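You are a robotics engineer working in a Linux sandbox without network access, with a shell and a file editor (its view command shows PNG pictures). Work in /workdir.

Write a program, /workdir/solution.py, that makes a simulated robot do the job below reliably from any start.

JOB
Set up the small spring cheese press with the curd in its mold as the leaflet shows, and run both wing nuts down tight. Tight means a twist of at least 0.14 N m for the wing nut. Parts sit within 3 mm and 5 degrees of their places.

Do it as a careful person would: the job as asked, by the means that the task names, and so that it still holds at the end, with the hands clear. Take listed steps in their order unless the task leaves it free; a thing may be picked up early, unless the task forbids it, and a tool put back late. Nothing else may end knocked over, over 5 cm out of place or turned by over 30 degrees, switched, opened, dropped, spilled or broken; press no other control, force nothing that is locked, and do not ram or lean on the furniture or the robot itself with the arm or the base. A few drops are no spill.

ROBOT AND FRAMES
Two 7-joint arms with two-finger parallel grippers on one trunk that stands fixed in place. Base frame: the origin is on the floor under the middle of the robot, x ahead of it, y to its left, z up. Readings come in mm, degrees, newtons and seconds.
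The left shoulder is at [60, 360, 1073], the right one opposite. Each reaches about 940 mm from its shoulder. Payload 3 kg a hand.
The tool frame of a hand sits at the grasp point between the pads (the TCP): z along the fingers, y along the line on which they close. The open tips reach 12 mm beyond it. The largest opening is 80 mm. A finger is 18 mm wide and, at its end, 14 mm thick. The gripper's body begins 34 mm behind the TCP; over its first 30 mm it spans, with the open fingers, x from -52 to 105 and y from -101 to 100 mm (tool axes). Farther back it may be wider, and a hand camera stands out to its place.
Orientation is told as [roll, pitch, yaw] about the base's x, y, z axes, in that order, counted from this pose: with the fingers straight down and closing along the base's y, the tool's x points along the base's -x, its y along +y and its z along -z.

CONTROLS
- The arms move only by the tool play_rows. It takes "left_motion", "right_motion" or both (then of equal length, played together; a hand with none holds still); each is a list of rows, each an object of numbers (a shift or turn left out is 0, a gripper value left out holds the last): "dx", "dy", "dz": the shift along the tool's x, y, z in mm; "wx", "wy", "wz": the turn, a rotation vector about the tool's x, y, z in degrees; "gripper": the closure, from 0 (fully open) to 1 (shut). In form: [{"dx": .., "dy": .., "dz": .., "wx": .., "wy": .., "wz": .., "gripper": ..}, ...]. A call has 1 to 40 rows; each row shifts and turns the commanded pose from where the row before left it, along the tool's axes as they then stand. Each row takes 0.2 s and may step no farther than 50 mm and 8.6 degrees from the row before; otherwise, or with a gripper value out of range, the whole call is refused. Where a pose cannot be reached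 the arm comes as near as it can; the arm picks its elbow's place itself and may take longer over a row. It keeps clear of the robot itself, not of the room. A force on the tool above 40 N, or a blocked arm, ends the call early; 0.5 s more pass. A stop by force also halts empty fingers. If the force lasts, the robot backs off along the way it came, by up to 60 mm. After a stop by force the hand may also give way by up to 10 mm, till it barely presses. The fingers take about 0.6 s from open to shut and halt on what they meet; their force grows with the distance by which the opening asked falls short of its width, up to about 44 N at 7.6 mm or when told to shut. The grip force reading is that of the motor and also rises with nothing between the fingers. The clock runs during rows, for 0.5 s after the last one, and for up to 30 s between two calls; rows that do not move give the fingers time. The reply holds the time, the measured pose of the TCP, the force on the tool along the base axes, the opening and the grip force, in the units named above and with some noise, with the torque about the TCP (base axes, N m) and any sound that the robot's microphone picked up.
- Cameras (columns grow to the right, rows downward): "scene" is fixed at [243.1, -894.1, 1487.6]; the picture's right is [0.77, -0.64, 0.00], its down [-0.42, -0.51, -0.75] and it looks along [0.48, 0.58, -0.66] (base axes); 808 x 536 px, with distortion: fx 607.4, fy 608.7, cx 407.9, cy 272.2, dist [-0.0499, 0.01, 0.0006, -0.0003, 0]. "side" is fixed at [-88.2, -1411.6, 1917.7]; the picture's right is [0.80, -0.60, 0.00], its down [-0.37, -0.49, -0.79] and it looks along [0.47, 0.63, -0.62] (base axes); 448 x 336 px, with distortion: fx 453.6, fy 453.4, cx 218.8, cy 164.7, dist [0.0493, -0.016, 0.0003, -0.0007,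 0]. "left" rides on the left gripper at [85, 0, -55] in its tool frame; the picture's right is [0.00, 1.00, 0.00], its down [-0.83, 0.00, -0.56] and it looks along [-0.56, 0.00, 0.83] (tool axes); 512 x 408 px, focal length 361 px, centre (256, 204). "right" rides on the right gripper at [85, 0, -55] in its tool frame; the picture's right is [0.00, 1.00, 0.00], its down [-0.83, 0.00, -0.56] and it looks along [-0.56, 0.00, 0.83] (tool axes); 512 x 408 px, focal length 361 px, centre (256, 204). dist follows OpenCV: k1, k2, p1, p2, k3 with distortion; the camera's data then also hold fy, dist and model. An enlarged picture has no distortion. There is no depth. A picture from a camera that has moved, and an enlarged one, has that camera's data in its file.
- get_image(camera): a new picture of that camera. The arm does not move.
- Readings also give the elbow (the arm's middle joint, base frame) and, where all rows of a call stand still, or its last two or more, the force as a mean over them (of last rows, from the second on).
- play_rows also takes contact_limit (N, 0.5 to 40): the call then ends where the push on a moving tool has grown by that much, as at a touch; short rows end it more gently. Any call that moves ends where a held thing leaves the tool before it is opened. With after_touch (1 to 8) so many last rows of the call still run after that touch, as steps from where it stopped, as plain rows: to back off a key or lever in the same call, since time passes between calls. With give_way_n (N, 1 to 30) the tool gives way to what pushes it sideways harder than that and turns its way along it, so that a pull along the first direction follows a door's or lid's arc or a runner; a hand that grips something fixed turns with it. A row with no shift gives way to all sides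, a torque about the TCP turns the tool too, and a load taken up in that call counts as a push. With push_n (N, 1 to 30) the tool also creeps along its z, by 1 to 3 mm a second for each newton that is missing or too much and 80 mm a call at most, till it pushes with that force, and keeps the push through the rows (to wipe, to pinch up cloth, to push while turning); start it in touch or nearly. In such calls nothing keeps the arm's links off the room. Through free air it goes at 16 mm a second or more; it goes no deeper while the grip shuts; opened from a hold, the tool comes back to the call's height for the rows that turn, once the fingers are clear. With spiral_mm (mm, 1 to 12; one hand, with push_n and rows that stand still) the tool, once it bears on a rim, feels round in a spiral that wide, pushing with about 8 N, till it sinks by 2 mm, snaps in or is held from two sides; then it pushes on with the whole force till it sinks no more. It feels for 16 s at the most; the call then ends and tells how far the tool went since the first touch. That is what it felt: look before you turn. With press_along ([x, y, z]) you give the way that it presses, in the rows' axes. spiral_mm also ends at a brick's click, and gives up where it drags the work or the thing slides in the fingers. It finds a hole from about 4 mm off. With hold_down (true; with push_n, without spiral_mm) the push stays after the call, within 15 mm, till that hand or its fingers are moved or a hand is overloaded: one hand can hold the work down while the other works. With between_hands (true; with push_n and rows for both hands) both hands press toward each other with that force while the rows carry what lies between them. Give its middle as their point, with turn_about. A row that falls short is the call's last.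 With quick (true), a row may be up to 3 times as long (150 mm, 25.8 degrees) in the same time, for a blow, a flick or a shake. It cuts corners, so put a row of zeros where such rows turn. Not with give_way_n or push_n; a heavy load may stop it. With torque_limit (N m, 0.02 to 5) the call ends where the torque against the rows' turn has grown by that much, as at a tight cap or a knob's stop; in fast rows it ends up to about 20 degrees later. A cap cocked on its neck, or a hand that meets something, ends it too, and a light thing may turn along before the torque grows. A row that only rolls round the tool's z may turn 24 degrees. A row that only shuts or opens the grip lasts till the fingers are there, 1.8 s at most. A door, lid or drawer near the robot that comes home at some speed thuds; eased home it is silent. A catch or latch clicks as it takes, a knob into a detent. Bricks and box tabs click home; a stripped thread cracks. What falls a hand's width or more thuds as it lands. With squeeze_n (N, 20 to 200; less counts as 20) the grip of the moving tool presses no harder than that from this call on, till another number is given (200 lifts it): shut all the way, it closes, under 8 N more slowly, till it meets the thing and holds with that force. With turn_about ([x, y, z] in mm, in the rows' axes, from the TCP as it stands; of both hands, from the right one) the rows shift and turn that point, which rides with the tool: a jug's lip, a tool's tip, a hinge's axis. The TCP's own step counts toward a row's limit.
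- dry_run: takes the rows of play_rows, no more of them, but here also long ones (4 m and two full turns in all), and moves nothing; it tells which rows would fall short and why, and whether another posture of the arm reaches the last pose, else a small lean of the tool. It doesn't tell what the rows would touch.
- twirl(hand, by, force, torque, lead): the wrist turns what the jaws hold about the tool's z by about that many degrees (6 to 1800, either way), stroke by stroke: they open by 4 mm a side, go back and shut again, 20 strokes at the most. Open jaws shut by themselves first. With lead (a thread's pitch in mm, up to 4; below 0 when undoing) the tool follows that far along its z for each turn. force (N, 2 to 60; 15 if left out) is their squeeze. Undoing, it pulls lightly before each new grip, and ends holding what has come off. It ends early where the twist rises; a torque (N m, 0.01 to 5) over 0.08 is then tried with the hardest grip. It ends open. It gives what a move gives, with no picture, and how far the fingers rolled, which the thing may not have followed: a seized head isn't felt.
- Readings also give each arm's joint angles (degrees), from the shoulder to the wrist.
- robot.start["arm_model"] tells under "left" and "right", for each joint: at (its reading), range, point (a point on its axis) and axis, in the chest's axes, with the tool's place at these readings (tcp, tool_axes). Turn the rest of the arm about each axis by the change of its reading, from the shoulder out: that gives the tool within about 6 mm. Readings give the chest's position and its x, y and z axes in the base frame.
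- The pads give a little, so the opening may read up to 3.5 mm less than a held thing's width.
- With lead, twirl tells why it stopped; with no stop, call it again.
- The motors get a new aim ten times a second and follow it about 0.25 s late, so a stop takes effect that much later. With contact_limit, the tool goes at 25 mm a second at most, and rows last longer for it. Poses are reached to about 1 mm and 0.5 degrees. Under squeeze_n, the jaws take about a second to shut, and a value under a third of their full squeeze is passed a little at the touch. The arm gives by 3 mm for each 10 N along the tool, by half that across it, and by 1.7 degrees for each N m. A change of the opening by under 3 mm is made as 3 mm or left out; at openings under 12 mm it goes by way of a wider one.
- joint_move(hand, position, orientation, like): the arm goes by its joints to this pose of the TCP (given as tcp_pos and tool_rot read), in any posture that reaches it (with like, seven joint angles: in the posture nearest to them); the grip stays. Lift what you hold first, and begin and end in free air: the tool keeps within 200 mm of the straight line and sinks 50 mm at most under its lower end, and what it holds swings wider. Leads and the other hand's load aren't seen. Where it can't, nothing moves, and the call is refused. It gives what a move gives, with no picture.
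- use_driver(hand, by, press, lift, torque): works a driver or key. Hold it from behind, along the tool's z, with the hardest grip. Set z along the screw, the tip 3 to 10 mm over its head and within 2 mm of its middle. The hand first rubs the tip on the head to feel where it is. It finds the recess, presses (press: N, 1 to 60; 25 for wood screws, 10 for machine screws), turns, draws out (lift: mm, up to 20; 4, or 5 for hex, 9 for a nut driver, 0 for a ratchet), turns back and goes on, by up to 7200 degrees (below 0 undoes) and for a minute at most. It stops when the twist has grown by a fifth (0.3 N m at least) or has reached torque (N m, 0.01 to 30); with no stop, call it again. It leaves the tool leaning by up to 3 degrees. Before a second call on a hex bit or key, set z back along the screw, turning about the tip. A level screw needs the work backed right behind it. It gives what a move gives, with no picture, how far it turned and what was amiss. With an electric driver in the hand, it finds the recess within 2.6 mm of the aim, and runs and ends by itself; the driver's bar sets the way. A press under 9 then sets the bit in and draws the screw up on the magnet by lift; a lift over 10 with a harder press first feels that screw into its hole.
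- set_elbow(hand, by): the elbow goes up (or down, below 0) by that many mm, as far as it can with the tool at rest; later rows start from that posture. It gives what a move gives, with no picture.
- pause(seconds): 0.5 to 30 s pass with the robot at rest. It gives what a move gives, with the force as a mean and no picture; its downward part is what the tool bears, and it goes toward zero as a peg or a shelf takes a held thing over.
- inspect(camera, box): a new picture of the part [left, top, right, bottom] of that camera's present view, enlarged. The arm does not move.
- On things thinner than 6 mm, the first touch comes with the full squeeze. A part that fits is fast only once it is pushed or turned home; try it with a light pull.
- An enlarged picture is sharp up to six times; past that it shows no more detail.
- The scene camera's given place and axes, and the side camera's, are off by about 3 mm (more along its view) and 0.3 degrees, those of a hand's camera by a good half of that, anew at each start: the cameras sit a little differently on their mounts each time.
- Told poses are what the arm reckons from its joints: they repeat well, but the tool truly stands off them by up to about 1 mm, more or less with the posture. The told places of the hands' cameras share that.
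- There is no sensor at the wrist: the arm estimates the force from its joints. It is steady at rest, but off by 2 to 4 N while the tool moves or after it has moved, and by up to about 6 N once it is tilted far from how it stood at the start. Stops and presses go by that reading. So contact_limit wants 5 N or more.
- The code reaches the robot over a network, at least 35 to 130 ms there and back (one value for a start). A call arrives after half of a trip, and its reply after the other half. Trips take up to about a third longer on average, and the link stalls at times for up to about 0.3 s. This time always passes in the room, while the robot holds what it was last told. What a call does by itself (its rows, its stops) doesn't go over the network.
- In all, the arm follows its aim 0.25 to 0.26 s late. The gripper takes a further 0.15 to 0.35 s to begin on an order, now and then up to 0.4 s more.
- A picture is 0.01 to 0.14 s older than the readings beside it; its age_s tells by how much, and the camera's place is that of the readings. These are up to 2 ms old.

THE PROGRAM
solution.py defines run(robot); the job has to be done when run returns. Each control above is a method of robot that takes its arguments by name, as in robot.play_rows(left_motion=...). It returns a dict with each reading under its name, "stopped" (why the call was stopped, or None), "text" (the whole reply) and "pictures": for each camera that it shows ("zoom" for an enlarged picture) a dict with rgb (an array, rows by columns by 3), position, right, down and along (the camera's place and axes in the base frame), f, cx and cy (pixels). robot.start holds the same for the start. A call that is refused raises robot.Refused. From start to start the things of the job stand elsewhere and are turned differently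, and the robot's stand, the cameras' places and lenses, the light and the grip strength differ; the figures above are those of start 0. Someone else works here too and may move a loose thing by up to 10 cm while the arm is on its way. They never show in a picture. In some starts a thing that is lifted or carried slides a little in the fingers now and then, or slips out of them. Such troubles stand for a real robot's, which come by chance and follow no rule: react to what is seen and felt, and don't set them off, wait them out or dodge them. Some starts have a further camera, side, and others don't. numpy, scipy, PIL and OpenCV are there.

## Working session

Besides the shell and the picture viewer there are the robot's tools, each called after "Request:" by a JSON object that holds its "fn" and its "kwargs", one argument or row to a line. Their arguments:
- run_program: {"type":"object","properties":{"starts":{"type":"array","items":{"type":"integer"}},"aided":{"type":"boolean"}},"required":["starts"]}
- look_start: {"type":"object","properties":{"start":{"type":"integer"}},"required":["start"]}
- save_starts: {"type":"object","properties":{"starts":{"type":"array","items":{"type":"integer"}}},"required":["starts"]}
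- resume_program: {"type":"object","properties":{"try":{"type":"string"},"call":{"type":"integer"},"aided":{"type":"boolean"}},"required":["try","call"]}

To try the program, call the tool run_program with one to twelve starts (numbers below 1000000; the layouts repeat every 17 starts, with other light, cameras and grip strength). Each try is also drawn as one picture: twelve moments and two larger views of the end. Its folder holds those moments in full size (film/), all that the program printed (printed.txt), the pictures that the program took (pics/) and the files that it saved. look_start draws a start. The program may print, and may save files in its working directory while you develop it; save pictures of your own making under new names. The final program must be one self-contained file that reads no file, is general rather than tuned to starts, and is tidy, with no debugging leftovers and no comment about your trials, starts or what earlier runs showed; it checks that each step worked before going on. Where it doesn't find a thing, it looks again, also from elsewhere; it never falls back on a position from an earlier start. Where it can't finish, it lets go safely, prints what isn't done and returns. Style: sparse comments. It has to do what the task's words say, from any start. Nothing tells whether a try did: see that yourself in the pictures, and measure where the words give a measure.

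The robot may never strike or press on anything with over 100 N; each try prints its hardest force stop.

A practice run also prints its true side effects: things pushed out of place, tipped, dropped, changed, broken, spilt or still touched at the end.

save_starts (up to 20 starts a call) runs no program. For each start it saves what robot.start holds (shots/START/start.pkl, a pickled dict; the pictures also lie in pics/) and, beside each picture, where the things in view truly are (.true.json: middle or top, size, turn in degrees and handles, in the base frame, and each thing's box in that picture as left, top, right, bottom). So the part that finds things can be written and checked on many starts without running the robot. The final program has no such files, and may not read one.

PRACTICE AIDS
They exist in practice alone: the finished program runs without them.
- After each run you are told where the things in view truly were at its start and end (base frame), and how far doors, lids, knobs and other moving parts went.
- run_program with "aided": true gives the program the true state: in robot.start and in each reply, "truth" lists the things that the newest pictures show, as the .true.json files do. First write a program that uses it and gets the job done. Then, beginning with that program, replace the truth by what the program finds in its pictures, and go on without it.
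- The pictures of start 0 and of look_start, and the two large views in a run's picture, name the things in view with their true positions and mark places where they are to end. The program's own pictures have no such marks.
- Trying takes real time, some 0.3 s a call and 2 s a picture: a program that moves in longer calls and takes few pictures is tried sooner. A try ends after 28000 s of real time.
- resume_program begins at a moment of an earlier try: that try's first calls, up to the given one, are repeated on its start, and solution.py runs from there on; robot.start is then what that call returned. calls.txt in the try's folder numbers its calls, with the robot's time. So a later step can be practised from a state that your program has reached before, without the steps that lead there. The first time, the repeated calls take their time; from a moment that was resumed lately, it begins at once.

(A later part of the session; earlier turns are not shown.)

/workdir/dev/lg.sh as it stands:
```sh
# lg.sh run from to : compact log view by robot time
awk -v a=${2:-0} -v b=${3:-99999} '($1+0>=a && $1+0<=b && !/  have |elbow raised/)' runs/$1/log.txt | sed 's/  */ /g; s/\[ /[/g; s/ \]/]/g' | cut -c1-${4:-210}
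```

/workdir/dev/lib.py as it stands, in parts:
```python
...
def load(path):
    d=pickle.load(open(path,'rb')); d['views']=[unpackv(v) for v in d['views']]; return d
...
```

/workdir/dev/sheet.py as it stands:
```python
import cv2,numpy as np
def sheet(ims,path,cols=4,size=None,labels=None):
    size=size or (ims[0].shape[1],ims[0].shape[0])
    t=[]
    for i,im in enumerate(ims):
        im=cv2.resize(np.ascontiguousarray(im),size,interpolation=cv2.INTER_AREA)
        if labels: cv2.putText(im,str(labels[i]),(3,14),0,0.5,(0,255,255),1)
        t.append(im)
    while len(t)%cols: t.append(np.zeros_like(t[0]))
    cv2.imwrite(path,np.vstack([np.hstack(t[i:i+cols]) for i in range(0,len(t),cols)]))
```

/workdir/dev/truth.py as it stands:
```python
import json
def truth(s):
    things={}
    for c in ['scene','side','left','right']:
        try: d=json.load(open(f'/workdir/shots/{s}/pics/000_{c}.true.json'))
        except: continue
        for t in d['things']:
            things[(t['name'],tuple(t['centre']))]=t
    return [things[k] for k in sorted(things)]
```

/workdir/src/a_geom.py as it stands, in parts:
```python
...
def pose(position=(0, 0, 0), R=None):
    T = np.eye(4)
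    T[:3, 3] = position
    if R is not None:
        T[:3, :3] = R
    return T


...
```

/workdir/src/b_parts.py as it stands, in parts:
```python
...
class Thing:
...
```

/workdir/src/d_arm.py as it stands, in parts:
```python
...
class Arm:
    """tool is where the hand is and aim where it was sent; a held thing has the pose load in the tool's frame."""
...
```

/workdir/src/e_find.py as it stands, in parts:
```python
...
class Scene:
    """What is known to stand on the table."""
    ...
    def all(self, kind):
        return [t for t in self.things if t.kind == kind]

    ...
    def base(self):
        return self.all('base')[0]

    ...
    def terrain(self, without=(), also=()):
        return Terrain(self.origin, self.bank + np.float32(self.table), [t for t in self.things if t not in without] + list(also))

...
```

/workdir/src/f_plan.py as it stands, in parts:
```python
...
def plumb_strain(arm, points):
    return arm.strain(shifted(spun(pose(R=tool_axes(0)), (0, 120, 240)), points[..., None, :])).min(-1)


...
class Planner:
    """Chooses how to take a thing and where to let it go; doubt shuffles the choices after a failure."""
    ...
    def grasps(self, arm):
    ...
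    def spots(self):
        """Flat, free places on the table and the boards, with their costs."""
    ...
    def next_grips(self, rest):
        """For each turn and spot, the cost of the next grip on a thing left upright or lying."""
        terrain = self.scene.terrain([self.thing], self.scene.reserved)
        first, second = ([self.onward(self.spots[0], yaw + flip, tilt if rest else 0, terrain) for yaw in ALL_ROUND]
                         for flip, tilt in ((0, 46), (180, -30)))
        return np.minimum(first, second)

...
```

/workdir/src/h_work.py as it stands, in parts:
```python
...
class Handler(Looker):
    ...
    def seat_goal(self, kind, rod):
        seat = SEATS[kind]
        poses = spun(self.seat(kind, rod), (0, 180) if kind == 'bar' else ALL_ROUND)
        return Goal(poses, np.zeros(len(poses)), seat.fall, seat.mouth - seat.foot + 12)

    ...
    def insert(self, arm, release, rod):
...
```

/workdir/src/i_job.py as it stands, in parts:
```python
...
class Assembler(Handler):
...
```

```bash
cd /workdir; cat src/c_fit.py; sed -n 1,243p src/a_geom.py | grep -n "^def \|^class \|    def " | cut -c1-120
```

```text
# ---------------------------------------------------------------- edge fitting

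class Sight:
    """What a camera can see; covers are the shapes in its way, each with a pose and a margin."""

    def __init__(self, camera, f, centre, size, covers):
        self.camera, self.f, self.centre, self.size = camera, f, np.array(centre, float), np.array(size)
        self.eye = camera[:3, 3]
        self.covers = list(covers)

    def shift(self, by):
        self.camera = shifted(self.camera, by)
        self.eye = self.camera[:3, 3]

    def depth(self, points):
        return (points - self.eye) @ self.camera[:3, 2]

    def project(self, points):
        q = (points - self.eye) @ self.camera[:3, :3]
        return self.centre + self.f * q[..., :2] / np.maximum(q[..., 2:], 1.0)

    def inside(self, pixels, border=2):
        return ((pixels >= border) & (pixels <= self.size - 1 - border)).all(-1)

    def on_level(self, pixels, z):
        q = (np.asarray(pixels, float) - self.centre) / self.f
        rays = np.concatenate([q, np.ones_like(q[..., :1])], -1) @ self.camera[:3, :3].T
        return self.eye + rays * (z - self.eye[2]) / rays[..., 2:]

    def covered(self, points, extra=0.0):
        hidden = np.zeros(len(points), bool)
        for shape, T, margin in self.covers:
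            back = inverse(T)
            hidden |= shape.hides(apply(back, points), apply(back, self.eye), margin + extra)
        return hidden

    def sees(self, point):
        return bool(self.inside(self.project(point), 12)) and not self.covered(point[None], 4.0)[0]

    def outline(self, shape, T):
        """Edge points of a shape in the room and in the picture, with their normals there."""
        points, tangents = shape.edges(apply(inverse(T), self.eye))
        points, tangents = apply(T, points), tangents @ T[:3, :3].T
        pixels = self.project(points)
        keep = self.inside(pixels) & ~self.covered(points)
        points, pixels = points[keep], pixels[keep]
        along = unit(self.project(points + 0.1 * tangents[keep]) - pixels)
        return points, pixels, np.c_[-along[:, 1], along[:, 0]]


class View(Sight):
    def __init__(self, rgb, camera, f, centre, covers=()):
        super().__init__(camera, f, centre, rgb.shape[1::-1], covers)
        self.rgb, self.slopes = rgb, {}
        mix = np.float32([[0.35, 0.5, 0.15], [1.6, -1.6, 0], [0.4, 0.4, -0.8]])
        self.tones = np.log(rgb.astype(np.float32) + 14.0) @ mix.T
        self.tones -= np.median(self.tones[::4, ::4].reshape(-1, 3), axis=0)

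    def slope(self, blur):
        """Colour gradients at a blur in pixels, in units of a just clear edge."""
        level = int(round(2 * np.log2(max(blur, 1.0))))
        if level not in self.slopes:
            blur = 2 ** (level / 2)
            smooth = cv2.GaussianBlur(self.tones, (0, 0), blur)
            gx, gy = (cv2.Sobel(smooth, cv2.CV_32F, dx, 1 - dx, scale=blur / 3.2) for dx in (1, 0))
            usual = np.median(np.sqrt((gx[::4, ::4] ** 2 + gy[::4, ::4] ** 2).sum(-1)))
            clear = np.float32(0.03 + 1.5 * usual)
            self.slopes[level] = gx / clear, gy / clear
        return self.slopes[level]


def sample(image, pixels):
    pixels = pixels.astype(np.float32)
    return cv2.remap(image, pixels[..., 0], pixels[..., 1], cv2.INTER_LINEAR, borderMode=cv2.BORDER_REPLICATE)


def nearby_edges(view, pixels, normals, scale, reach):
    """Offsets in mm and strengths of the picture's edges across each model point."""
    steps = np.linspace(-reach, reach, 31)
    line = pixels[:, None] + normals[:, None] * (steps * scale[:, None])[..., None]
    gx, gy = (sample(g, line) for g in view.slope(max(0.12, reach / 9) * np.median(scale)))
    nx, ny = normals[:, 0, None, None], normals[:, 1, None, None]
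    across = np.linalg.norm(gx * nx + gy * ny, axis=-1)
    along = np.linalg.norm(gy * nx - gx * ny, axis=-1)
    left, mid, right = across[:, :-2], across[:, 1:-1], across[:, 2:]
    peak = (mid >= left) & (mid > right)
    offsets = steps[1:-1] + np.where(peak, (right - left) / (2 * (2 * mid - left - right) + 1e-9), 0) * reach / 15
    power = mid ** 2
    return offsets, peak * power / (power + 1.0 + 6.0 * along[:, 1:-1] ** 2)


class Fit:
    """Draws a shape's edges onto those of the pictures; score runs from 0 to 1.

    loose says how far the pose may shift along and turn about the axes, slack how far off each camera may stand.
    """

    def __init__(self, shape, start, views, loose, slack=0.4, axes=np.eye(3)):
        self.shape, self.pose, self.views, self.axes = shape, start, views, axes
        self.spread = np.r_[loose[:3], np.radians(loose[3:]), np.full(2 * len(views), slack if len(views) > 1 else 1e-3)]
        self.moved = np.zeros(len(self.spread))
        self.score = self.gain = 0.0

    def refine(self, *scales):
        for sigma in scales:
            self.step(sigma)
        return self

    def step(self, sigma):
        middle = apply(self.pose, self.shape.middle)
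        terms = []
        for i, view in enumerate(self.views):
            points, pixels, normals = view.outline(self.shape, self.pose)
            if len(points) < 8:
                continue
            scale = view.f / view.depth(points)
            way = np.c_[normals, -((pixels - view.centre) * normals).sum(1) / view.f] @ view.camera[:3, :3].T
            own = slice(6 + 2 * i, 8 + 2 * i)
            J = np.zeros((len(points), len(self.moved)))
            J[:, :3], J[:, 3:6], J[:, own] = way @ self.axes, np.cross(points - middle, way) @ self.axes, normals
            terms.append((J, *nearby_edges(view, pixels + self.moved[own] * scale[:, None], normals, scale, 3.5 * sigma)))
        if not terms:
            self.score = self.gain = 0.0
            return
        J, offsets, strengths = (np.vstack(t) for t in zip(*terms))
        every = np.arange(len(J))
        step = np.zeros(len(self.moved))

        def votes(width):
            return strengths * np.exp(-0.5 * ((offsets - (J @ step)[:, None]) / width) ** 2)

        for width in np.array([1.3, 1.1, 1.0, 0.9, 0.8, 0.7]) * sigma:
            vote = votes(width)
            best = vote.argmax(1)
            weight = vote[every, best] / (1.5 * sigma) ** 2
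            step = np.linalg.solve((J.T * weight) @ J + np.diag(self.spread ** -2),
                                   J.T @ (weight * offsets[every, best]) - self.moved / self.spread ** 2)
        self.moved += step
        turned = Rotation.from_rotvec(self.axes @ step[3:6]).as_matrix()
        self.pose = shifted(rotated(self.pose, turned, middle), self.axes @ step[:3])
        self.score = float(votes(sigma).max(1).mean())
        self.gain = (self.score - 0.2) * len(J) ** 0.5 - 0.1 * ((self.moved / self.spread) ** 2).sum()


def best_fit(fits, scales, merit=lambda fit: fit.gain):
    """Refines many fits, keeping the better ones from scale to scale."""
    for sigma in scales:
        fits = sorted((fit.refine(sigma) for fit in fits), key=merit, reverse=True)[:max(4, len(fits) // 3)]
    return fits[0]
19:def unit(v):
24:def length(v):
28:def dot(a, b):
32:def turn(axis, angle):
36:def rotvec(R):
40:def heading(angle):
44:def bearing(v):
48:def wrap(angle):
52:def between(a, b):
56:def apart(A, B):
61:def align(a, b):
69:def pose(position=(0, 0, 0), R=None):
77:def inverse(T):
81:def apply(T, points):
85:def apply_all(poses, points):
89:def shifted(T, by):
95:def raised(T, by):
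99:def rotated(T, R, about):
103:def lean(T):
107:def tool_axes(yaw, tilt=0.0):
112:class Block:
115:    def __init__(self, polygon, low, high, axis=2):
127:    def box(cls, x, y, z):
130:    def lines(self):
133:    def skin(self, step):
139:    def distance(self, points):
143:    def hides(self, points, rays, margin):
152:class Tube:
155:    def __init__(self, inner, outer, low, high, at=(0, 0), outline=True):
160:    def skin(self, step):
164:    def distance(self, points):
171:    def hides(self, points, rays, margin):
178:        def half(radius):
189:def ring(radius, z, at=(0, 0), count=48):
196:def segment(a, b, step):
203:class Shape:
206:    def __init__(self, solids, rings=(), lines=(), step=1.5):
219:    def skin(self, step):
222:    def distance(self, points):
225:    def hides(self, points, eye, margin):
229:    def edges(self, eye):
```

```bash
cd /workdir; grep -n "== dish" runs/017_start0/log.txt; sh dev/lg.sh 017_start0 $(grep "== dish" runs/017_start0/log.txt | awk '{print $1}') 9999 190 | head -60
```

```text
130:  415 == dish
 415 CHECKPOINT base time 414.7 real 476
 415 == dish
 415 plan dish n70 left grasp 2.4 [854.8 113.2 785.6] y-0 s27.5 open 16 -> stage 6.9 [832.1 184.9 811.9] y120 s48.0 fall 0.0 lean 76 1.9s
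 428 recognise #33 dish 0.55 [856.8 160.2 758.2] y60 l0.2 mid [856.7 160.2 769.2] moved [-1.4 -0.2 -1.9]
 428 plan dish n70 left grasp 1.3 [853.2 113.2 784.3] y-0 s28.2 open 16 -> stage 6.9 [832.1 184.9 811.9] y120 s48.0 fall 0.0 lean 76 1.7s
 432 confirm moved [0.11 -0.14 -0.23]
 436 grip 16.0 l [853.9 112.6 825.8] y-0 s28.4 err [0.8 -0.6 0.6] F [1.2, 0.6, 0.2] M -0.26 w 16.1 0.0 q [25, 60, -10, 70, -3, 22, 24] 
 440 lowered True -0.0 over the level F [0.5 -0.7 -0.2]
 440 grip 0.0 l [853.9 112.6 784.2] y-0 s28.4 err [0.5 -0.5 0.6] F [0.2, -1.6, 0.6] M -0.18 w 3.6 44.0 q [24, 66, -10, 67, -3, 20, 25] 
 442 feel #35 dish 0.49 (gain 3.2 / 3.0) shift [-1.55 0.12 1.48] turn [-1. -0. 0.5] w 3.6
 442 plan dish n1 left grasp 0.0 [853.6 112.8 808.7] y-0 s28.3 open 0 -> stage 6.9 [832. 185.2 813.6] y120 s48.0 fall 0.0 lean 76 0.5s
 442 plan dish n1 left grasp 0.0 [853.6 112.8 808.7] y-0 s28.3 open 0 -> stage 6.9 [832. 185.2 813.6] y120 s48.0 fall 0.0 lean 76 0.5s
 449 feel #36 dish 0.56 (gain 4.1 / 3.8) shift [-0.2 0.09 -0.21] turn [-0.1 -0.1 0.1] w 3.6
 454 lowered True -0.9 over the level F [1.9 -2.5 0.2]
 455 grip 12.6 l [832.1 185.2 812.9] y120 s48.3 err [0.6 -0.9 -0.2] F [1.9, -2.5, 1.6] M -0.33 w 12.5 0.1 q [-4, 57, 19, 79, 57, 27, 73] 
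 463 recognise #37 dish 0.11 [811.7 133.5 800.6] y-165 l77.5 mid [807.7 143.4 803.] moved [9.6 -6. -1.1]
 463 TROUBLE the dish is not where it was
 468 SEARCH dish [798.19 149.47 804.09]
 487 plan dish n66 left grasp 3.6 [860. 133.3 783.] y120 s51.3 open 16 -> stage 5.9 [751.4 181.4 812.7] y-90 s28.0 fall 0.0 lean 80 1.6s
 502 recognise #38 dish 0.56 [821.5 107.1 757.4] y-0 l0.6 mid [821.5 107. 768.4] moved [-0.3 1.9 -1.9]
 502 plan dish n66 left grasp 2.4 [774.4 111.7 782.4] y90 s43.5 open 16 -> stage 6.2 [840.6 173.5 813.1] y-75 s32.0 fall 0.0 lean 76 1.6s
 508 recognise #39 dish 0.56 [822.3 106.4 757.8] y-0 l0.7 mid [822.2 106.4 768.8] moved [0.7 -0.6 0.4]
 508 plan dish n66 left grasp 2.6 [775.1 111.9 781.7] y90 s51.7 open 16 -> stage 5.8 [833. 183.3 812.7] y-60 s28.0 fall 0.0 lean 80 1.6s
 512 confirm moved [-0.04 -0.15 0.]
 514 grip 16.0 l [775.2 112.1 825.2] y90 s51.6 err [0.1 0.3 -0.2] F [0.5, -0.7, 1.8] M -0.42 w 15.6 0.0 q [0, 56, 13, 77, 53, 52, 61] 
 517 lowered True -0.0 over the level F [1.3 -1. 1.6]
 518 grip 0.0 l [775.2 112. 781.9] y90 s51.6 err [0.1 0.3 -0.1] F [2.0, -0.8, 2.7] M -0.58 w 2.6 44.1 q [1, 61, 13, 73, 53, 51, 59] 
 519 feel #41 dish 0.59 (gain 0.8 / 3.9) shift [-4.13 0.47 -1.22] turn [1.8 -1.7 2.3] w 2.6
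 519 plan dish n1 left grasp 0.0 [775.2 111.8 806.] y90 s51.7 open 0 -> stage 5.7 [839.4 176.1 810.2] y-75 s28.0 fall 0.0 lean 81 0.4s
 519 plan dish n1 left grasp 0.0 [775.2 111.8 806.] y90 s51.7 open 0 -> stage 5.7 [839.4 176.1 810.2] y-75 s28.0 fall 0.0 lean 81 0.4s
 528 feel #42 dish 0.61 (gain 4.3 / 4.0) shift [0.11 0.18 -0.23] turn [0.7 0.6 0.9] w 2.3
 532 lowered True -0.5 over the level F [2. -1.2 0.9]
 533 grip 11.3 l [838.4 176.3 809.9] y-74 s28.8 err [0. 0. 0.2] F [1.8, -1.2, 1.1] M -0.19 w 11.4 0.2 q [4, 61, 7, 65, 28, 44, -85] 
 540 recognise #43 dish 0.08 [803.5 145.4 764.6] y-58 l7.9 mid [802.9 144.1 775.5] moved [4.9 -5.1 -29.]
 540 TROUBLE the dish is not where it was
 545 SEARCH dish [797.98 149.15 804.5]
 558 plan dish n61 left grasp 3.8 [853.7 114.3 782.8] y104 s51.2 open 16 -> stage 5.8 [751.4 181.9 811.5] y-90 s32.0 fall 0.0 lean 84 1.6s
 573 recognise #44 dish 0.53 [811.3 98.5 757.4] y-0 l0.6 mid [811.2 98.5 768.4] moved [1.1 1.4 0.7]
 573 plan dish n64 left grasp 3.1 [855.1 115.8 782.1] y105 s51.8 open 16 -> stage 5.7 [751.6 136.3 812.7] y-60 s28.0 fall 0.0 lean 80 1.5s
 576 confirm moved [0.4 -0.09 0.08]
 578 grip 16.0 l [854.4 115.6 825.6] y104 s51.7 err [-0.7 -0.3 0.8] F [1.8, -0.7, 1.9] M -0.55 w 15.9 0.0 q [9, 66, 2, 57, 63, 50, 73] 
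 584 lowered True 0.1 over the level F [1. -1.7 1.9]
 585 grip 0.0 l [855.6 115.9 782.4] y105 s51.8 err [-0.1 0. 0.2] F [0.5, -2.0, 2.1] M -0.32 w 3.1 43.7 q [9, 73, 3, 52, 63, 49, 72] 
 586 feel #46 dish 0.65 (gain 1.2 / 4.1) shift [-2.84 -0.51 -1.36] turn [-2.6 -0.6 -3.4] w 3.1
 586 plan dish n1 left grasp 0.0 [855.6 115.9 807.2] y105 s51.9 open 0 -> stage 5.8 [751.2 138. 811.2] y-60 s24.0 fall 0.0 lean 77 0.5s
 586 plan dish n1 left grasp 0.0 [855.6 115.9 807.2] y105 s51.9 open 0 -> stage 5.8 [751.2 138. 811.2] y-60 s24.0 fall 0.0 lean 77 0.5s
 594 feel #47 dish 0.64 (gain 4.4 / 4.2) shift [-0.34 0.04 0.76] turn [-0.9 1.9 -1.2] w 3.1
 597 lowered True -0.4 over the level F [-0.5 0.4 0.4]
 599 grip 12.1 l [750.5 140.4 811.3] y-62 s26.0 err [-0. 0.5 -0.1] F [0.0, 0.1, 0.9] M -0.18 w 12.2 0.0 q [6, 45, 11, 96, 29, 23, -73] 
 605 recognise #48 dish 0.12 [801.4 129.5 806.9] y-146 l84.4 mid [795.1 138.4 807.9] moved [-3.3 -11.3 3.]
 605 TROUBLE the dish is not where it was
 610 SEARCH dish [798.37 149.7 804.95]
 623 plan dish n67 left grasp 2.8 [777.3 123.6 786.2] y-105 s35.7 open 16 -> stage 6.7 [832.5 184.2 812.6] y120 s40.0 fall 0.0 lean 76 1.7s
 631 recognise #49 dish 0.46 [822.4 109. 757.1] y-0 l0.1 mid [822.4 109. 768.1] moved [1. 1.4 -2.6]
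 631 plan dish n66 left grasp 2.1 [778. 125.2 782.7] y-105 s36.1 open 16 -> stage 6.6 [832.2 184.7 811.6] y120 s44.0 fall 0.0 lean 80 1.7s
 634 confirm moved [0.03 -0. -0.11]
 636 grip 16.0 l [777.8 125. 824.3] y-105 s36.3 err [-0.3 -0.2 0.1] F [0.4, -1.0, -0.5] M -0.14 w 16.4 0.1 q [-1, 60, 19, 66, 21, 60, -108] 
 641 lowered True 0.1 over the level F [0.4 0.4 0.2]
 643 grip 0.0 l [778.4 125.5 782.9] y-105 s36.3 err [0.1 0. 0.6] F [0.0, 0.4, 2.7] M -0.04 w 2.9 43.5 q [-1, 65, 19, 64, 21, 58, -109] 
 644 feel #51 dish 0.71 (gain 3.5 / 4.4) shift [0.26 -0.11 -2.8] turn [-1.2 -2.2 0.9] w 2.9
```

```bash
cd /workdir; grep "have\|haul from" runs/017_start0/log.txt | cut -c1-220; ls runs/017_start0 runs/017_start0/film | head -40; cat dev/sim0.py dev/lib.py
```

```text
   93   have curd board [ 760. -465.  759.] l0 y-90
   93   have mold board [750. 103. 757.] l0 y-91
   93   have base [ 811. -206.  824.] l0 y-97
   93   have bar [ 755. -465.  775.] l0 y-90
   93   have dish [858. 160. 771.] l1 y60
   93   have mold [746.  55. 788.] l0 y-0
   93   have curd [ 839. -385.  778.] l3 y-0
   93   have follower [ 925. -537.  762.] l1 y-0
   93   have pusher [ 838. -550.  772.] l0 y-0
   93   have cup [642. 163. 761.] l1 y-0
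   93   have cup [ 644. -376.  762.] l1 y-0
   93   have washer [ 685. -495.  768.] l7 y-0
   93   have washer [675.  75. 765.] l3 y0
   93   have nut [ 654. -640.  755.] l91 y124
   93   have nut [701. -33. 756.] l80 y-156
   93   have spring [ 627. -553.  759.] l0 y-0
   93   have spring [717. 171. 769.] l0 y0
   94   haul from cost 5.3 ('[ 810.7 -205.6  744.8] y-97 l0.0', '[ 687.8 -176.5  744.7] y-38 l0.0', '1.0') 0.2s
  196   haul from cost 5.3 ('[ 810.7 -205.6  744.8] y-97 l0.0', '[ 710.8 -174.4  744.7] y-46 l0.0', '1.0') 0.2s
  227   haul from cost 5.3 ('[ 810.7 -205.6  744.8] y-97 l0.0', '[ 710.8 -174.4  744.7] y-46 l0.0', '1.0') 0.2s
  274   haul from cost 5.3 ('[ 810.7 -205.6  744.8] y-97 l0.0', '[ 710.8 -174.4  744.7] y-46 l0.0', '1.0') 0.3s
  333   haul from cost 5.3 ('[ 810.7 -205.6  744.8] y-97 l0.0', '[ 710.8 -174.4  744.7] y-46 l0.0', '1.0') 0.3s
  376   haul from cost 5.3 ('[ 810.7 -205.6  744.8] y-97 l0.0', '[ 710.8 -174.4  744.7] y-46 l0.0', '1.0') 0.3s
  413   haul from cost 1.0 False 0.0s
runs/017_start0:
calls.txt
cp_base.pkl
cp_look.pkl
d
film
film.png
log.txt
pics
printed.txt
solution.py

runs/017_start0/film:
00_0s.png
01_46s.png
02_82s.png
03_125s.png
04_157s.png
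05_229s.png
06_290s.png
07_405s.png
08_501s.png
09_690s.png
10_813s.png
11_945s.png
# offline stand-ins for planning tests
import sys; sys.path.insert(0,'/workdir/dev')
from lib import *
import os,time
class Fake:
    def __init__(s,start): s.start=pickle.load(open(f'/workdir/shots/{start}/start.pkl','rb'))
    def get_image(s,camera): return s.start
def offline(s):
    w=Assembler(Fake(s)); f=f'/workdir/data/scene{s}.pkl'
    if not os.path.exists(f):
        m=Mosaic(survey_views(s)); w.scene=Scene(m); w.scene.table=745.
        for k,n in STOCK.items():
            for T,score in w.scene.candidates(k,m,n+2)[:n]: w.scene.things.append(Thing(k,T))
        pickle.dump(dict(w.scene.__dict__,things=[(t.kind,t.pose) for t in w.scene.things]),open(f,'wb'))
    w.scene=Scene.__new__(Scene); w.scene.__dict__=pickle.load(open(f,'rb')); w.scene.things=[Thing(*t) for t in w.scene.things]
    return w
import glob,sys,pickle
sys.path.insert(0,'/workdir/dev')
for _f in sorted(glob.glob('/workdir/src/[a-y]_*.py')): exec(compile(open(_f).read(),_f,'exec'))
from sheet import sheet
def mkview(c,covers=()):
    cam=pose(c['position'],Rotation.from_matrix(np.c_[c['right'],c['down'],c['along']]).as_matrix())
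    return View(c['rgb'],cam,c['f'],(c['cx']-0.5,c['cy']-0.5),covers)
def overlay(v,items,shift=(0,0),k=1):
    im=v.rgb[...,::-1].copy()
    if k!=1: im=cv2.resize(im,None,fx=k,fy=k,interpolation=cv2.INTER_CUBIC)
    for shape,T in items:
        P,u,n=v.outline(shape,T)
        if not len(P): continue
        u=u+np.array(shift)*(v.f/v.depth(P))[:,None]
        for a in (u+0.5)*k-0.5: cv2.circle(im,(int(a[0]*16),int(a[1]*16)),16,(0,255,0),-1,cv2.LINE_AA,4)
    return im
def unpack(d): return View(d['rgb'],d['camera'],d['f'],d['centre'],[(fingers(round(d["width"])),d['tool'],0.7)])
from truth import truth
KIND={'cheese mold':'mold','drained curd':'curd','maple follower':'follower','oak crossbar':'bar','press spring':'spring','spring cup':'cup','spring press base':'base','walnut pusher':'pusher','whey dish':'dish','wide washer':'washer','wing nut':'nut','cheese mold board':'mold board','curd board':'curd board'}
def unpack2(p,mount):
    tool=p['camera']@inverse(CAMERA)
    return View(p['rgb'],shifted(p['camera'],tool[:3,:3]@mount),p['f'],p['centre'],[(fingers(round(p["width"])),tool,0.7)])
def survey_views(s):
    d=pickle.load(open(f'/workdir/data/s{s}.pkl','rb'))
    return [unpack2(p,d['mount'][p['side']]) for p in d['survey']]
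def unpackv(p):
    cov=[(SHAPES[k] if isinstance(k,str) else fingers(round(k)),T,m) for k,T,m in p['covers']]
    return View(cv2.imdecode(p['png'],1),p['camera'],p['f'],p['centre'],cov)
def load(path):
    d=pickle.load(open(path,'rb')); d['views']=[unpackv(v) for v in d['views']]; return d
def ps(T): return '%s y%.0f l%.1f'%(np.round(T[:3,3],1),bearing(T[:3,0]),lean(T))
def ts(T): return '%s y%.0f s%.1f'%(np.round(T[:3,3],1),wrap(twist(T)),slant(T))
np.set_printoptions(precision=2,suppress=True,linewidth=200)
```

```bash
cd /workdir; cat > dev/cp.py <<'E'
import sys; sys.path.insert(0,'/workdir/dev')
from sim0 import *
def fromcp(run,name):
    sc,arms=pickle.load(open(f'/workdir/runs/{run}/cp_{name}.pkl','rb'))
    w=Assembler.__new__(Assembler); w.robot=None; w.scene=Scene.__new__(Scene); w.scene.__dict__=sc
    things=[]
    for d in sc['things']:
        t=Thing(d['kind'],d['pose']); t.__dict__.update(d); things.append(t)
    w.scene.things=things; w.arms=[]
    for d in arms:
        a=Arm.__new__(Arm); a.__dict__=d; a.robot=None; a.held=None if d['held'] is None else things[d['held']]; w.arms.append(a)
    return w
def draw(scene,pts=(),path='/tmp/show.png'):
    t=scene.terrain().maps[0]-scene.table
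    im=np.uint8(np.clip(60+np.sqrt(t.clip(0,200))*14,0,255)); im=cv2.cvtColor(im,cv2.COLOR_GRAY2BGR); im[scene.top==0,1]//=2
    for p in pts: cv2.circle(im,tuple(np.int32(p[:2]-scene.origin)),3,(0,0,255),-1)
    im=np.ascontiguousarray(im.transpose(1,0,2)[::-1,::-1]); cv2.imwrite(path,im)
E
cat > /tmp/t.py <<'E'
import sys; sys.path.insert(0,'/workdir/dev')
from cp import *
w=fromcp('017_start0','base'); sc=w.scene
d=sc.all('dish')[0]
p=Planner(sc,w.arms,d,w.seat_goal('dish',None))
print(sc.base.pose[:3,3], d.shape.radius, len(p.spots[0])); print(np.c_[p.spots[0],p.spots[1]][:8])
print(p.next_grips(0).min(), p.next_grips(90).min())
for a in w.arms: print(a.side, plumb_strain(a,p.ends[0]), len(p.grasps(a)))
draw(sc,p.spots[0])
E
python3 /tmp/t.py
```

```text
[ 709.23 -174.6   744.75] 49.24428900898053 24
[[ 738.38 -670.71  744.75    3.84]
 [ 798.38  149.29  755.89    5.  ]
 [ 798.38  169.29  755.89    5.04]
 [ 838.38 -110.71  744.75    5.05]
 [ 858.38 -110.71  744.75    5.2 ]
 [ 858.38 -130.71  744.75    5.31]
 [ 898.38  289.29  744.75    5.6 ]
 [ 918.38  269.29  744.75    5.79]]
0.0 0.0
left inf 70
right 0.0 0
```

View /tmp/show.png

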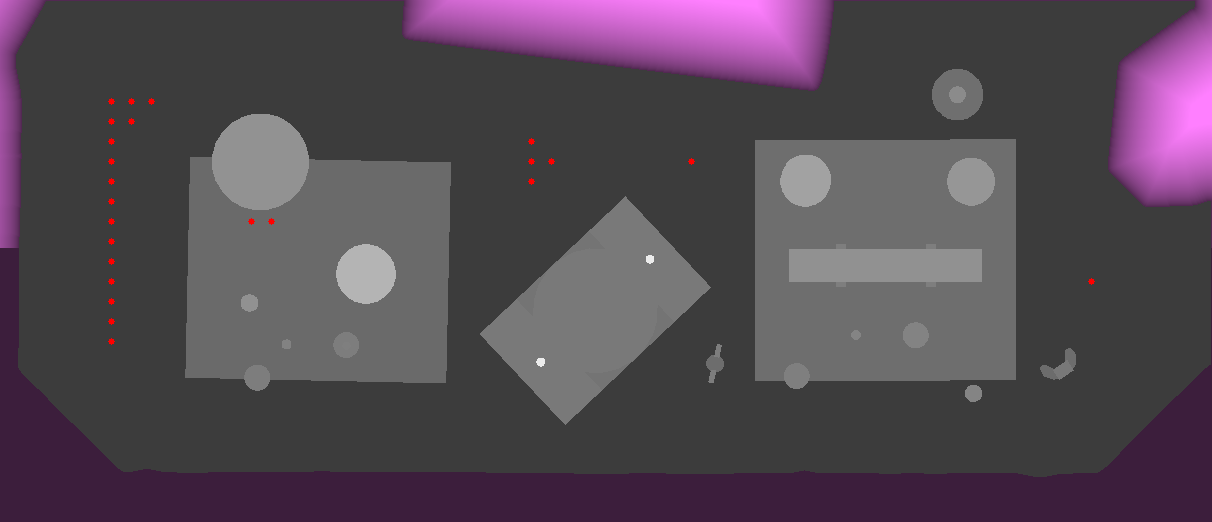

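```bash
cd /workdir; sh dev/lg.sh 017_start2 $(grep "== dish" runs/017_start2/log.txt | awk '{print $1}') 9999 170 | grep -v " plan .* n1 \|confirm\|grip [1-9]" | head -56
```

```text
 181 CHECKPOINT base time 181.0 real 196
 181 == dish
 181 plan dish n70 left grasp 1.6 [828.1 225. 783.6] y15 s4.1 open 16 -> final 0.9 [688.8 -124.8 785.5] y15 s4.0 fall 0.0 lean 0 0.1s
 192 recognise #12 dish 0.55 [840.9 179.7 758.7] y-0 l0.4 mid [840.8 179.7 769.7] moved [0.1 -0. -1.3]
 192 plan dish n70 left grasp 0.8 [828.1 224.9 782.7] y15 s4.4 open 16 -> final 0.9 [688.8 -124.8 785.5] y15 s4.0 fall 0.0 lean 0 0.1s
 203 lowered True -0.1 over the level F [-1. 0.6 -0.5]
 204 grip 0.0 l [828.6 225.2 782.5] y15 s4.7 err [-0.1 -0. -0.3] F [-0.7, 0.9, -0.2] M 0.07 w 3.0 36.6 q [4, 63, 8, 63, -12, 49, 31] 
 205 feel #14 dish 0.42 (gain 2.6 / 3.0) shift [-1.98 0.26 2.58] turn [1. -1.2 -0.1] w 3.0
 211 guide #15 base 0.31 [703.4 -170.8 744.5] y15 l0.2 moved [1.91 -0.72 -1.08]
 214 feel #16 dish 0.41 (gain 2.7 / 2.4) shift [-0.24 0.14 0.7] turn [-0.6 0.2 0.] w 3.0
 219 lowered True 0.1 over the level F [0. 0.3 1.5]
 227 recognise #17 dish 0.62 [699.9 -169.9 763.] y0 l0.1 mid [699.9 -169.9 774.] moved [-3.5 0.9 2.5]
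 227 seated False dish [-3.51 0.87 2.54] lean 0.1
 227 TROUBLE the dish does not sit right
 232 plan dish n72 right grasp 1.6 [699.8 -122.9 787.] y0 s0.1 open 16 -> final 0.1 [703.4 -123.8 784.5] y0 s0.0 fall 0.0 lean 0 0.0s
 242 recognise #18 dish 0.58 [699.9 -170.7 763.8] y-0 l0.0 mid [699.9 -170.7 774.8] moved [0.1 -0.8 0.7]
 242 plan dish n69 right grasp 0.8 [712.1 -216.1 787.8] y15 s0.0 open 16 -> final 0.2 [715.6 -216.2 784.5] y15 s0.0 fall 0.0 lean 0 0.0s
 254 lowered True -0.2 over the level F [0.1 0.4 -1.1]
 255 grip 0.0 r [712. -215.9 787.5] y15 s0.3 err [-1.2 0.6 -0.6] F [0.3, 0.3, -1.4] M 0.21 w 3.3 37.3 q [5, 43, 7, 98, -8, 38, 2] 
 256 feel #20 dish 0.40 (gain 2.2 / 2.3) shift [-1.47 -0.09 2.34] turn [-1.5 -1.3 -0.] w 3.3
 261 guide #21 base 0.32 [702.1 -170.6 745.5] y15 l0.1 moved [-1.29 0.18 1.01]
 264 feel #22 dish 0.40 (gain 2.3 / 2.0) shift [-0.38 -0.29 0.24] turn [0.3 -0.3 0.] w 3.3
 270 lowered True 0.1 over the level F [-0.4 -0.4 -1.1]
 278 recognise #23 dish 0.56 [700.9 -172. 763.4] y15 l0.0 mid [700.9 -172. 774.4] moved [-1.2 -1.4 2.]
 278 seated True dish [-1.17 -1.35 1.97] lean 0.0
 280 CHECKPOINT dish time 279.7 real 304
 280 == mold
 280 plan mold n56 right grasp 2.5 [790.2 49.6 809.9] y30 s12.0 open 72 -> final 0.1 [701.5 -172.2 816.4] y165 s12.0 fall 0.0 lean 0 0.1s
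 285 recognise #24 mold 0.45 [790.3 49. 758.9] y0 l0.2 mid [790.2 49. 788.9] moved [-0.6 -0.9 -0.1]
 285 plan mold n58 right grasp 2.0 [789.6 48.6 809.8] y30 s12.2 open 72 -> final 0.1 [701.5 -172.2 816.4] y165 s12.0 fall 0.0 lean 0 0.1s
 294 lowered True 0.3 over the level F [0.1 0. -0.9]
 295 grip 0.0 r [789.5 48.9 810.1] y30 s12.4 err [-0.9 0.4 0.2] F [0.2, -0.1, -0.9] M 0.04 w 57.6 37.1 q [24, 72, 10, 44, -11, 51, 2] 
 296 feel #26 mold 0.61 (gain 4.9 / 4.5) shift [0.13 -0.03 0.05] turn [0.1 -0.5 -0.] w 57.6
 303 guide #27 dish 0.54 [700.4 -171.4 763.9] y15 l0.1 moved [-0.53 0.61 0.44]
 306 feel #28 mold 0.57 (gain 4.5 / 4.1) shift [0.03 0.04 0.01] turn [-0.2 0.4 0.] w 57.6
 312 lowered True -0.1 over the level F [0. 1. -1.3]
 313 lowered True 1.0 over the level F [-0.1 1.2 0.7]
 321 recognise #29 mold 0.35 [700.5 -171.9 767.] y-45 l0.7 mid [700.2 -171.7 797.] moved [-0.2 -0.3 1.1]
 321 seated True mold [0.08 -0.52 1.07] lean 0.7
 322 CHECKPOINT mold time 322.4 real 356
 322 == curd
 322 plan curd n47 right grasp 0.7 [838.3 -385.6 797.4] y-15 s6.8 open 64 -> final 0.9 [700.2 -172.2 805.9] y45 s4.0 fall 34.8 lean 0 0.1s
 328 recognise #30 curd 0.44 [838.8 -385.9 756.8] y0 l0.9 mid [838.5 -385.7 777.8] moved [-1.1 0.1 -0.6]
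 328 plan curd n48 right grasp 0.2 [837.9 -385.5 796.8] y-15 s4.9 open 64 -> final 0.9 [700.2 -172.2 805.9] y45 s4.0 fall 34.8 lean 0 0.1s
 337 lowered True -0.4 over the level F [0.8 -0.1 -0.9]
 339 STOP r [837.8 -385.6 802.1] y-15 s4.6 err [-1.9 0.1 -19.5] F [0.6, -0.2, -2.6] M -0.14 w 45.0 1.3 q [-1, 60, 0, 65, -1, 49, 14] ['stopped in row 1 (right hand): the 
 339 TROUBLE stopped in row 1 (right hand): the held thing left the tool; the commanded pose is now the measured one
 342 feel #32 curd 0.63 (gain 3.1 / 3.6) shift [-3.93 0. 2.31] turn [-0.2 -0.3 0.] w 45.0
 350 guide #33 mold 0.50 [700.3 -172. 767.3] y-45 l0.4 moved [-0.13 -0.14 0.28]
 352 feel #34 curd 0.67 (gain 4.1 / 3.8) shift [0.35 0. -0.02] turn [-0. 1.5 0.] w 45.0
 358 lowered True -0.3 over the level F [-1.2 1.1 -2.2]
 360 lowered True -0.0 over the level F [-0.4 1. -2.2]
 368 recognise #35 curd 0.25 [701.7 -165.3 768.] y0 l9.0 mid [703.4 -168.1 788.7] moved [3.1 4. 1.5]
 368 seated False curd [1.35 6.77 1.81] lean 9.0
 368 TROUBLE the curd does not sit right
 373 plan curd n0 none 0.0s
```

```bash
cd /workdir; sh dev/lg.sh 017_start14 $(grep "== dish" runs/017_start14/log.txt | awk '{print $1}') 9999 170 | grep -v " plan .* n1 \|confirm\|grip [1-9]" | head -24; cat dev/t4.py
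```

```text
 244 CHECKPOINT base time 243.7 real 262
 244 == dish
 244 plan dish n12 left grasp 4.3 [888.4 155. 781.5] y-166 s35.6 open 16 -> final 2.0 [731.3 -99.4 785.8] y83 s44.0 fall 0.0 lean 0 0.0s
 258 recognise #16 dish 0.05 [898.4 118.6 752.5] y-0 l15.0 mid [900.9 117.2 763.1] moved [-2.1 6.1 -1.3]
 258 TROUBLE the dish is not where it was
 264 SEARCH dish [903.01 111.12 764.43]
 271 plan dish n0 none 0.0s
 275 recognise #17 dish 0.47 [937.3 67.7 747.] y-0 l0.6 mid [937.3 67.6 758.] moved [0.2 0.3 2.5]
 275 plan dish n0 none 0.0s
 275 SHOVE dish None 0.2s
 275 TROUBLE no hand can take the dish where it lies
 280 plan dish n0 none 0.0s
 284 recognise #18 dish 0.42 [937.5 67.8 745.9] y-0 l1.8 mid [937.5 67.4 756.9] moved [0.3 -0.2 -1.1]
 284 plan dish n0 none 0.0s
 284 SHOVE dish None 0.2s
 284 TROUBLE no hand can take the dish where it lies
 289 plan dish n0 none 0.0s
 293 recognise #19 dish 0.49 [937.2 68. 747.] y-0 l0.6 mid [937.2 67.8 758.] moved [-0.3 0.4 1.2]
 293 plan dish n0 none 0.0s
 293 SHOVE dish None 0.2s
 293 TROUBLE no hand can take the dish where it lies
 298 plan dish n0 none 0.0s
 301 recognise #20 dish 0.48 [937.2 67.8 747.1] y-0 l0.5 mid [937.3 67.8 758.1] moved [0.1 -0.1 0.]
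 301 plan dish n0 none 0.0s
import sys,time; sys.path.insert(0,'/workdir/dev')
from lib import *
np.set_printoptions(precision=2,suppress=True)
for s in map(int,sys.argv[1:]):
    t0=time.time()
    vs=survey_views(s); m=Mosaic(vs); sc=Scene(m); tb=sc.table; sc.table=745
    tr=truth(s); line=[]
    for k,n in STOCK.items():
        c=sc.candidates(k,m,n+2)
        tt=[t for t in tr if KIND.get(t['name'])==k]
        out=[]; used=0
        for i,(T,score,strength,floor) in enumerate(c):
            mid=apply(T,SHAPES[k].middle)
            t=min(tt,key=lambda t:length(mid-t['centre'])) if tt else None
            d=length(mid-t['centre']) if t else 0
            good=d<20
            if good and used<n: sc.things.append(Thing(k,T)); used+=1
            if k in('pusher','nut','spring','cup','follower','curd','mold'):
                out.append(('' if good else '~')+'%.0f,%.0f%s'%(score*100,strength*100,'e' if floor else '')+('!!(d%.0f T%.0f/%.0f)'%(d,lean(T),t['tilt']) if good and (d>5 or abs(lean(T)-t['tilt'])>10) else ''))
        if out: line.append(k[:3]+' '+' '.join(out[:n+1]))
        if used<n: line.append('MISSING '+k)
    print(s,'%.0f'%tb,' '.join(line),flush=True)
```

```bash
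cd /workdir; cat dev/show.py | head -20; python3 dev/show.py runs/017_start2 14 15 17 35; python3 - <<'E'
import sys; sys.path.insert(0,'/workdir/dev')
from truth import truth
for t in truth(2): print(t['name'],t['size'] if 'size' in t else t.keys())
E
```

```text
# show.py run_dir n1 n2 ... : overlays of dumped views -> /tmp/show.png
import sys; sys.path.insert(0,'/workdir/dev')
from lib import *
run=sys.argv[1]; ims=[]; raw='raw' in sys.argv
for n in [a for a in sys.argv[2:] if a.isdigit()]:
    f=glob.glob(f'{run}/d/{int(n):03d}_*.pkl')[0]; d=load(f)
    for v in d['views']:
        im=overlay(v,[] if raw else [(SHAPES[d['kind']],d['pose'])])
        cv2.putText(im,'%s %s %.2f'%(n,f.split('/')[-1][4:-4],d['score']),(4,16),0,0.55,(0,0,255),2); ims.append(cv2.resize(im,(448,357),interpolation=cv2.INTER_AREA))
c=min(4,len(ims))
while len(ims)%c: ims.append(np.zeros_like(ims[0]))
cv2.imwrite('/tmp/show.png',np.vstack([np.hstack(ims[i:i+c]) for i in range(0,len(ims),c)]))
cheese mold [59.0, 58.0, 60.0]
cheese mold board [260.0, 220.0, 26.0]
drained curd [50.0, 50.0, 42.0]
maple follower [51.0, 50.0, 32.0]
oak crossbar [192.0, 32.0, 14.0]
press spring [17.0, 17.0, 28.0]
press spring [17.0, 17.0, 28.0]
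spring cup [25.0, 25.0, 11.0]
spring cup [25.0, 25.0, 11.0]
spring press base [200.0, 124.0, 160.0]
walnut pusher [47.0, 47.0, 30.0]
whey dish [96.0, 96.0, 22.0]
wide washer [25.0, 25.0, 2.0]
wide washer [25.0, 25.0, 2.0]
wing nut [39.0, 17.0, 21.0]
wing nut [39.0, 17.0, 21.0]
```

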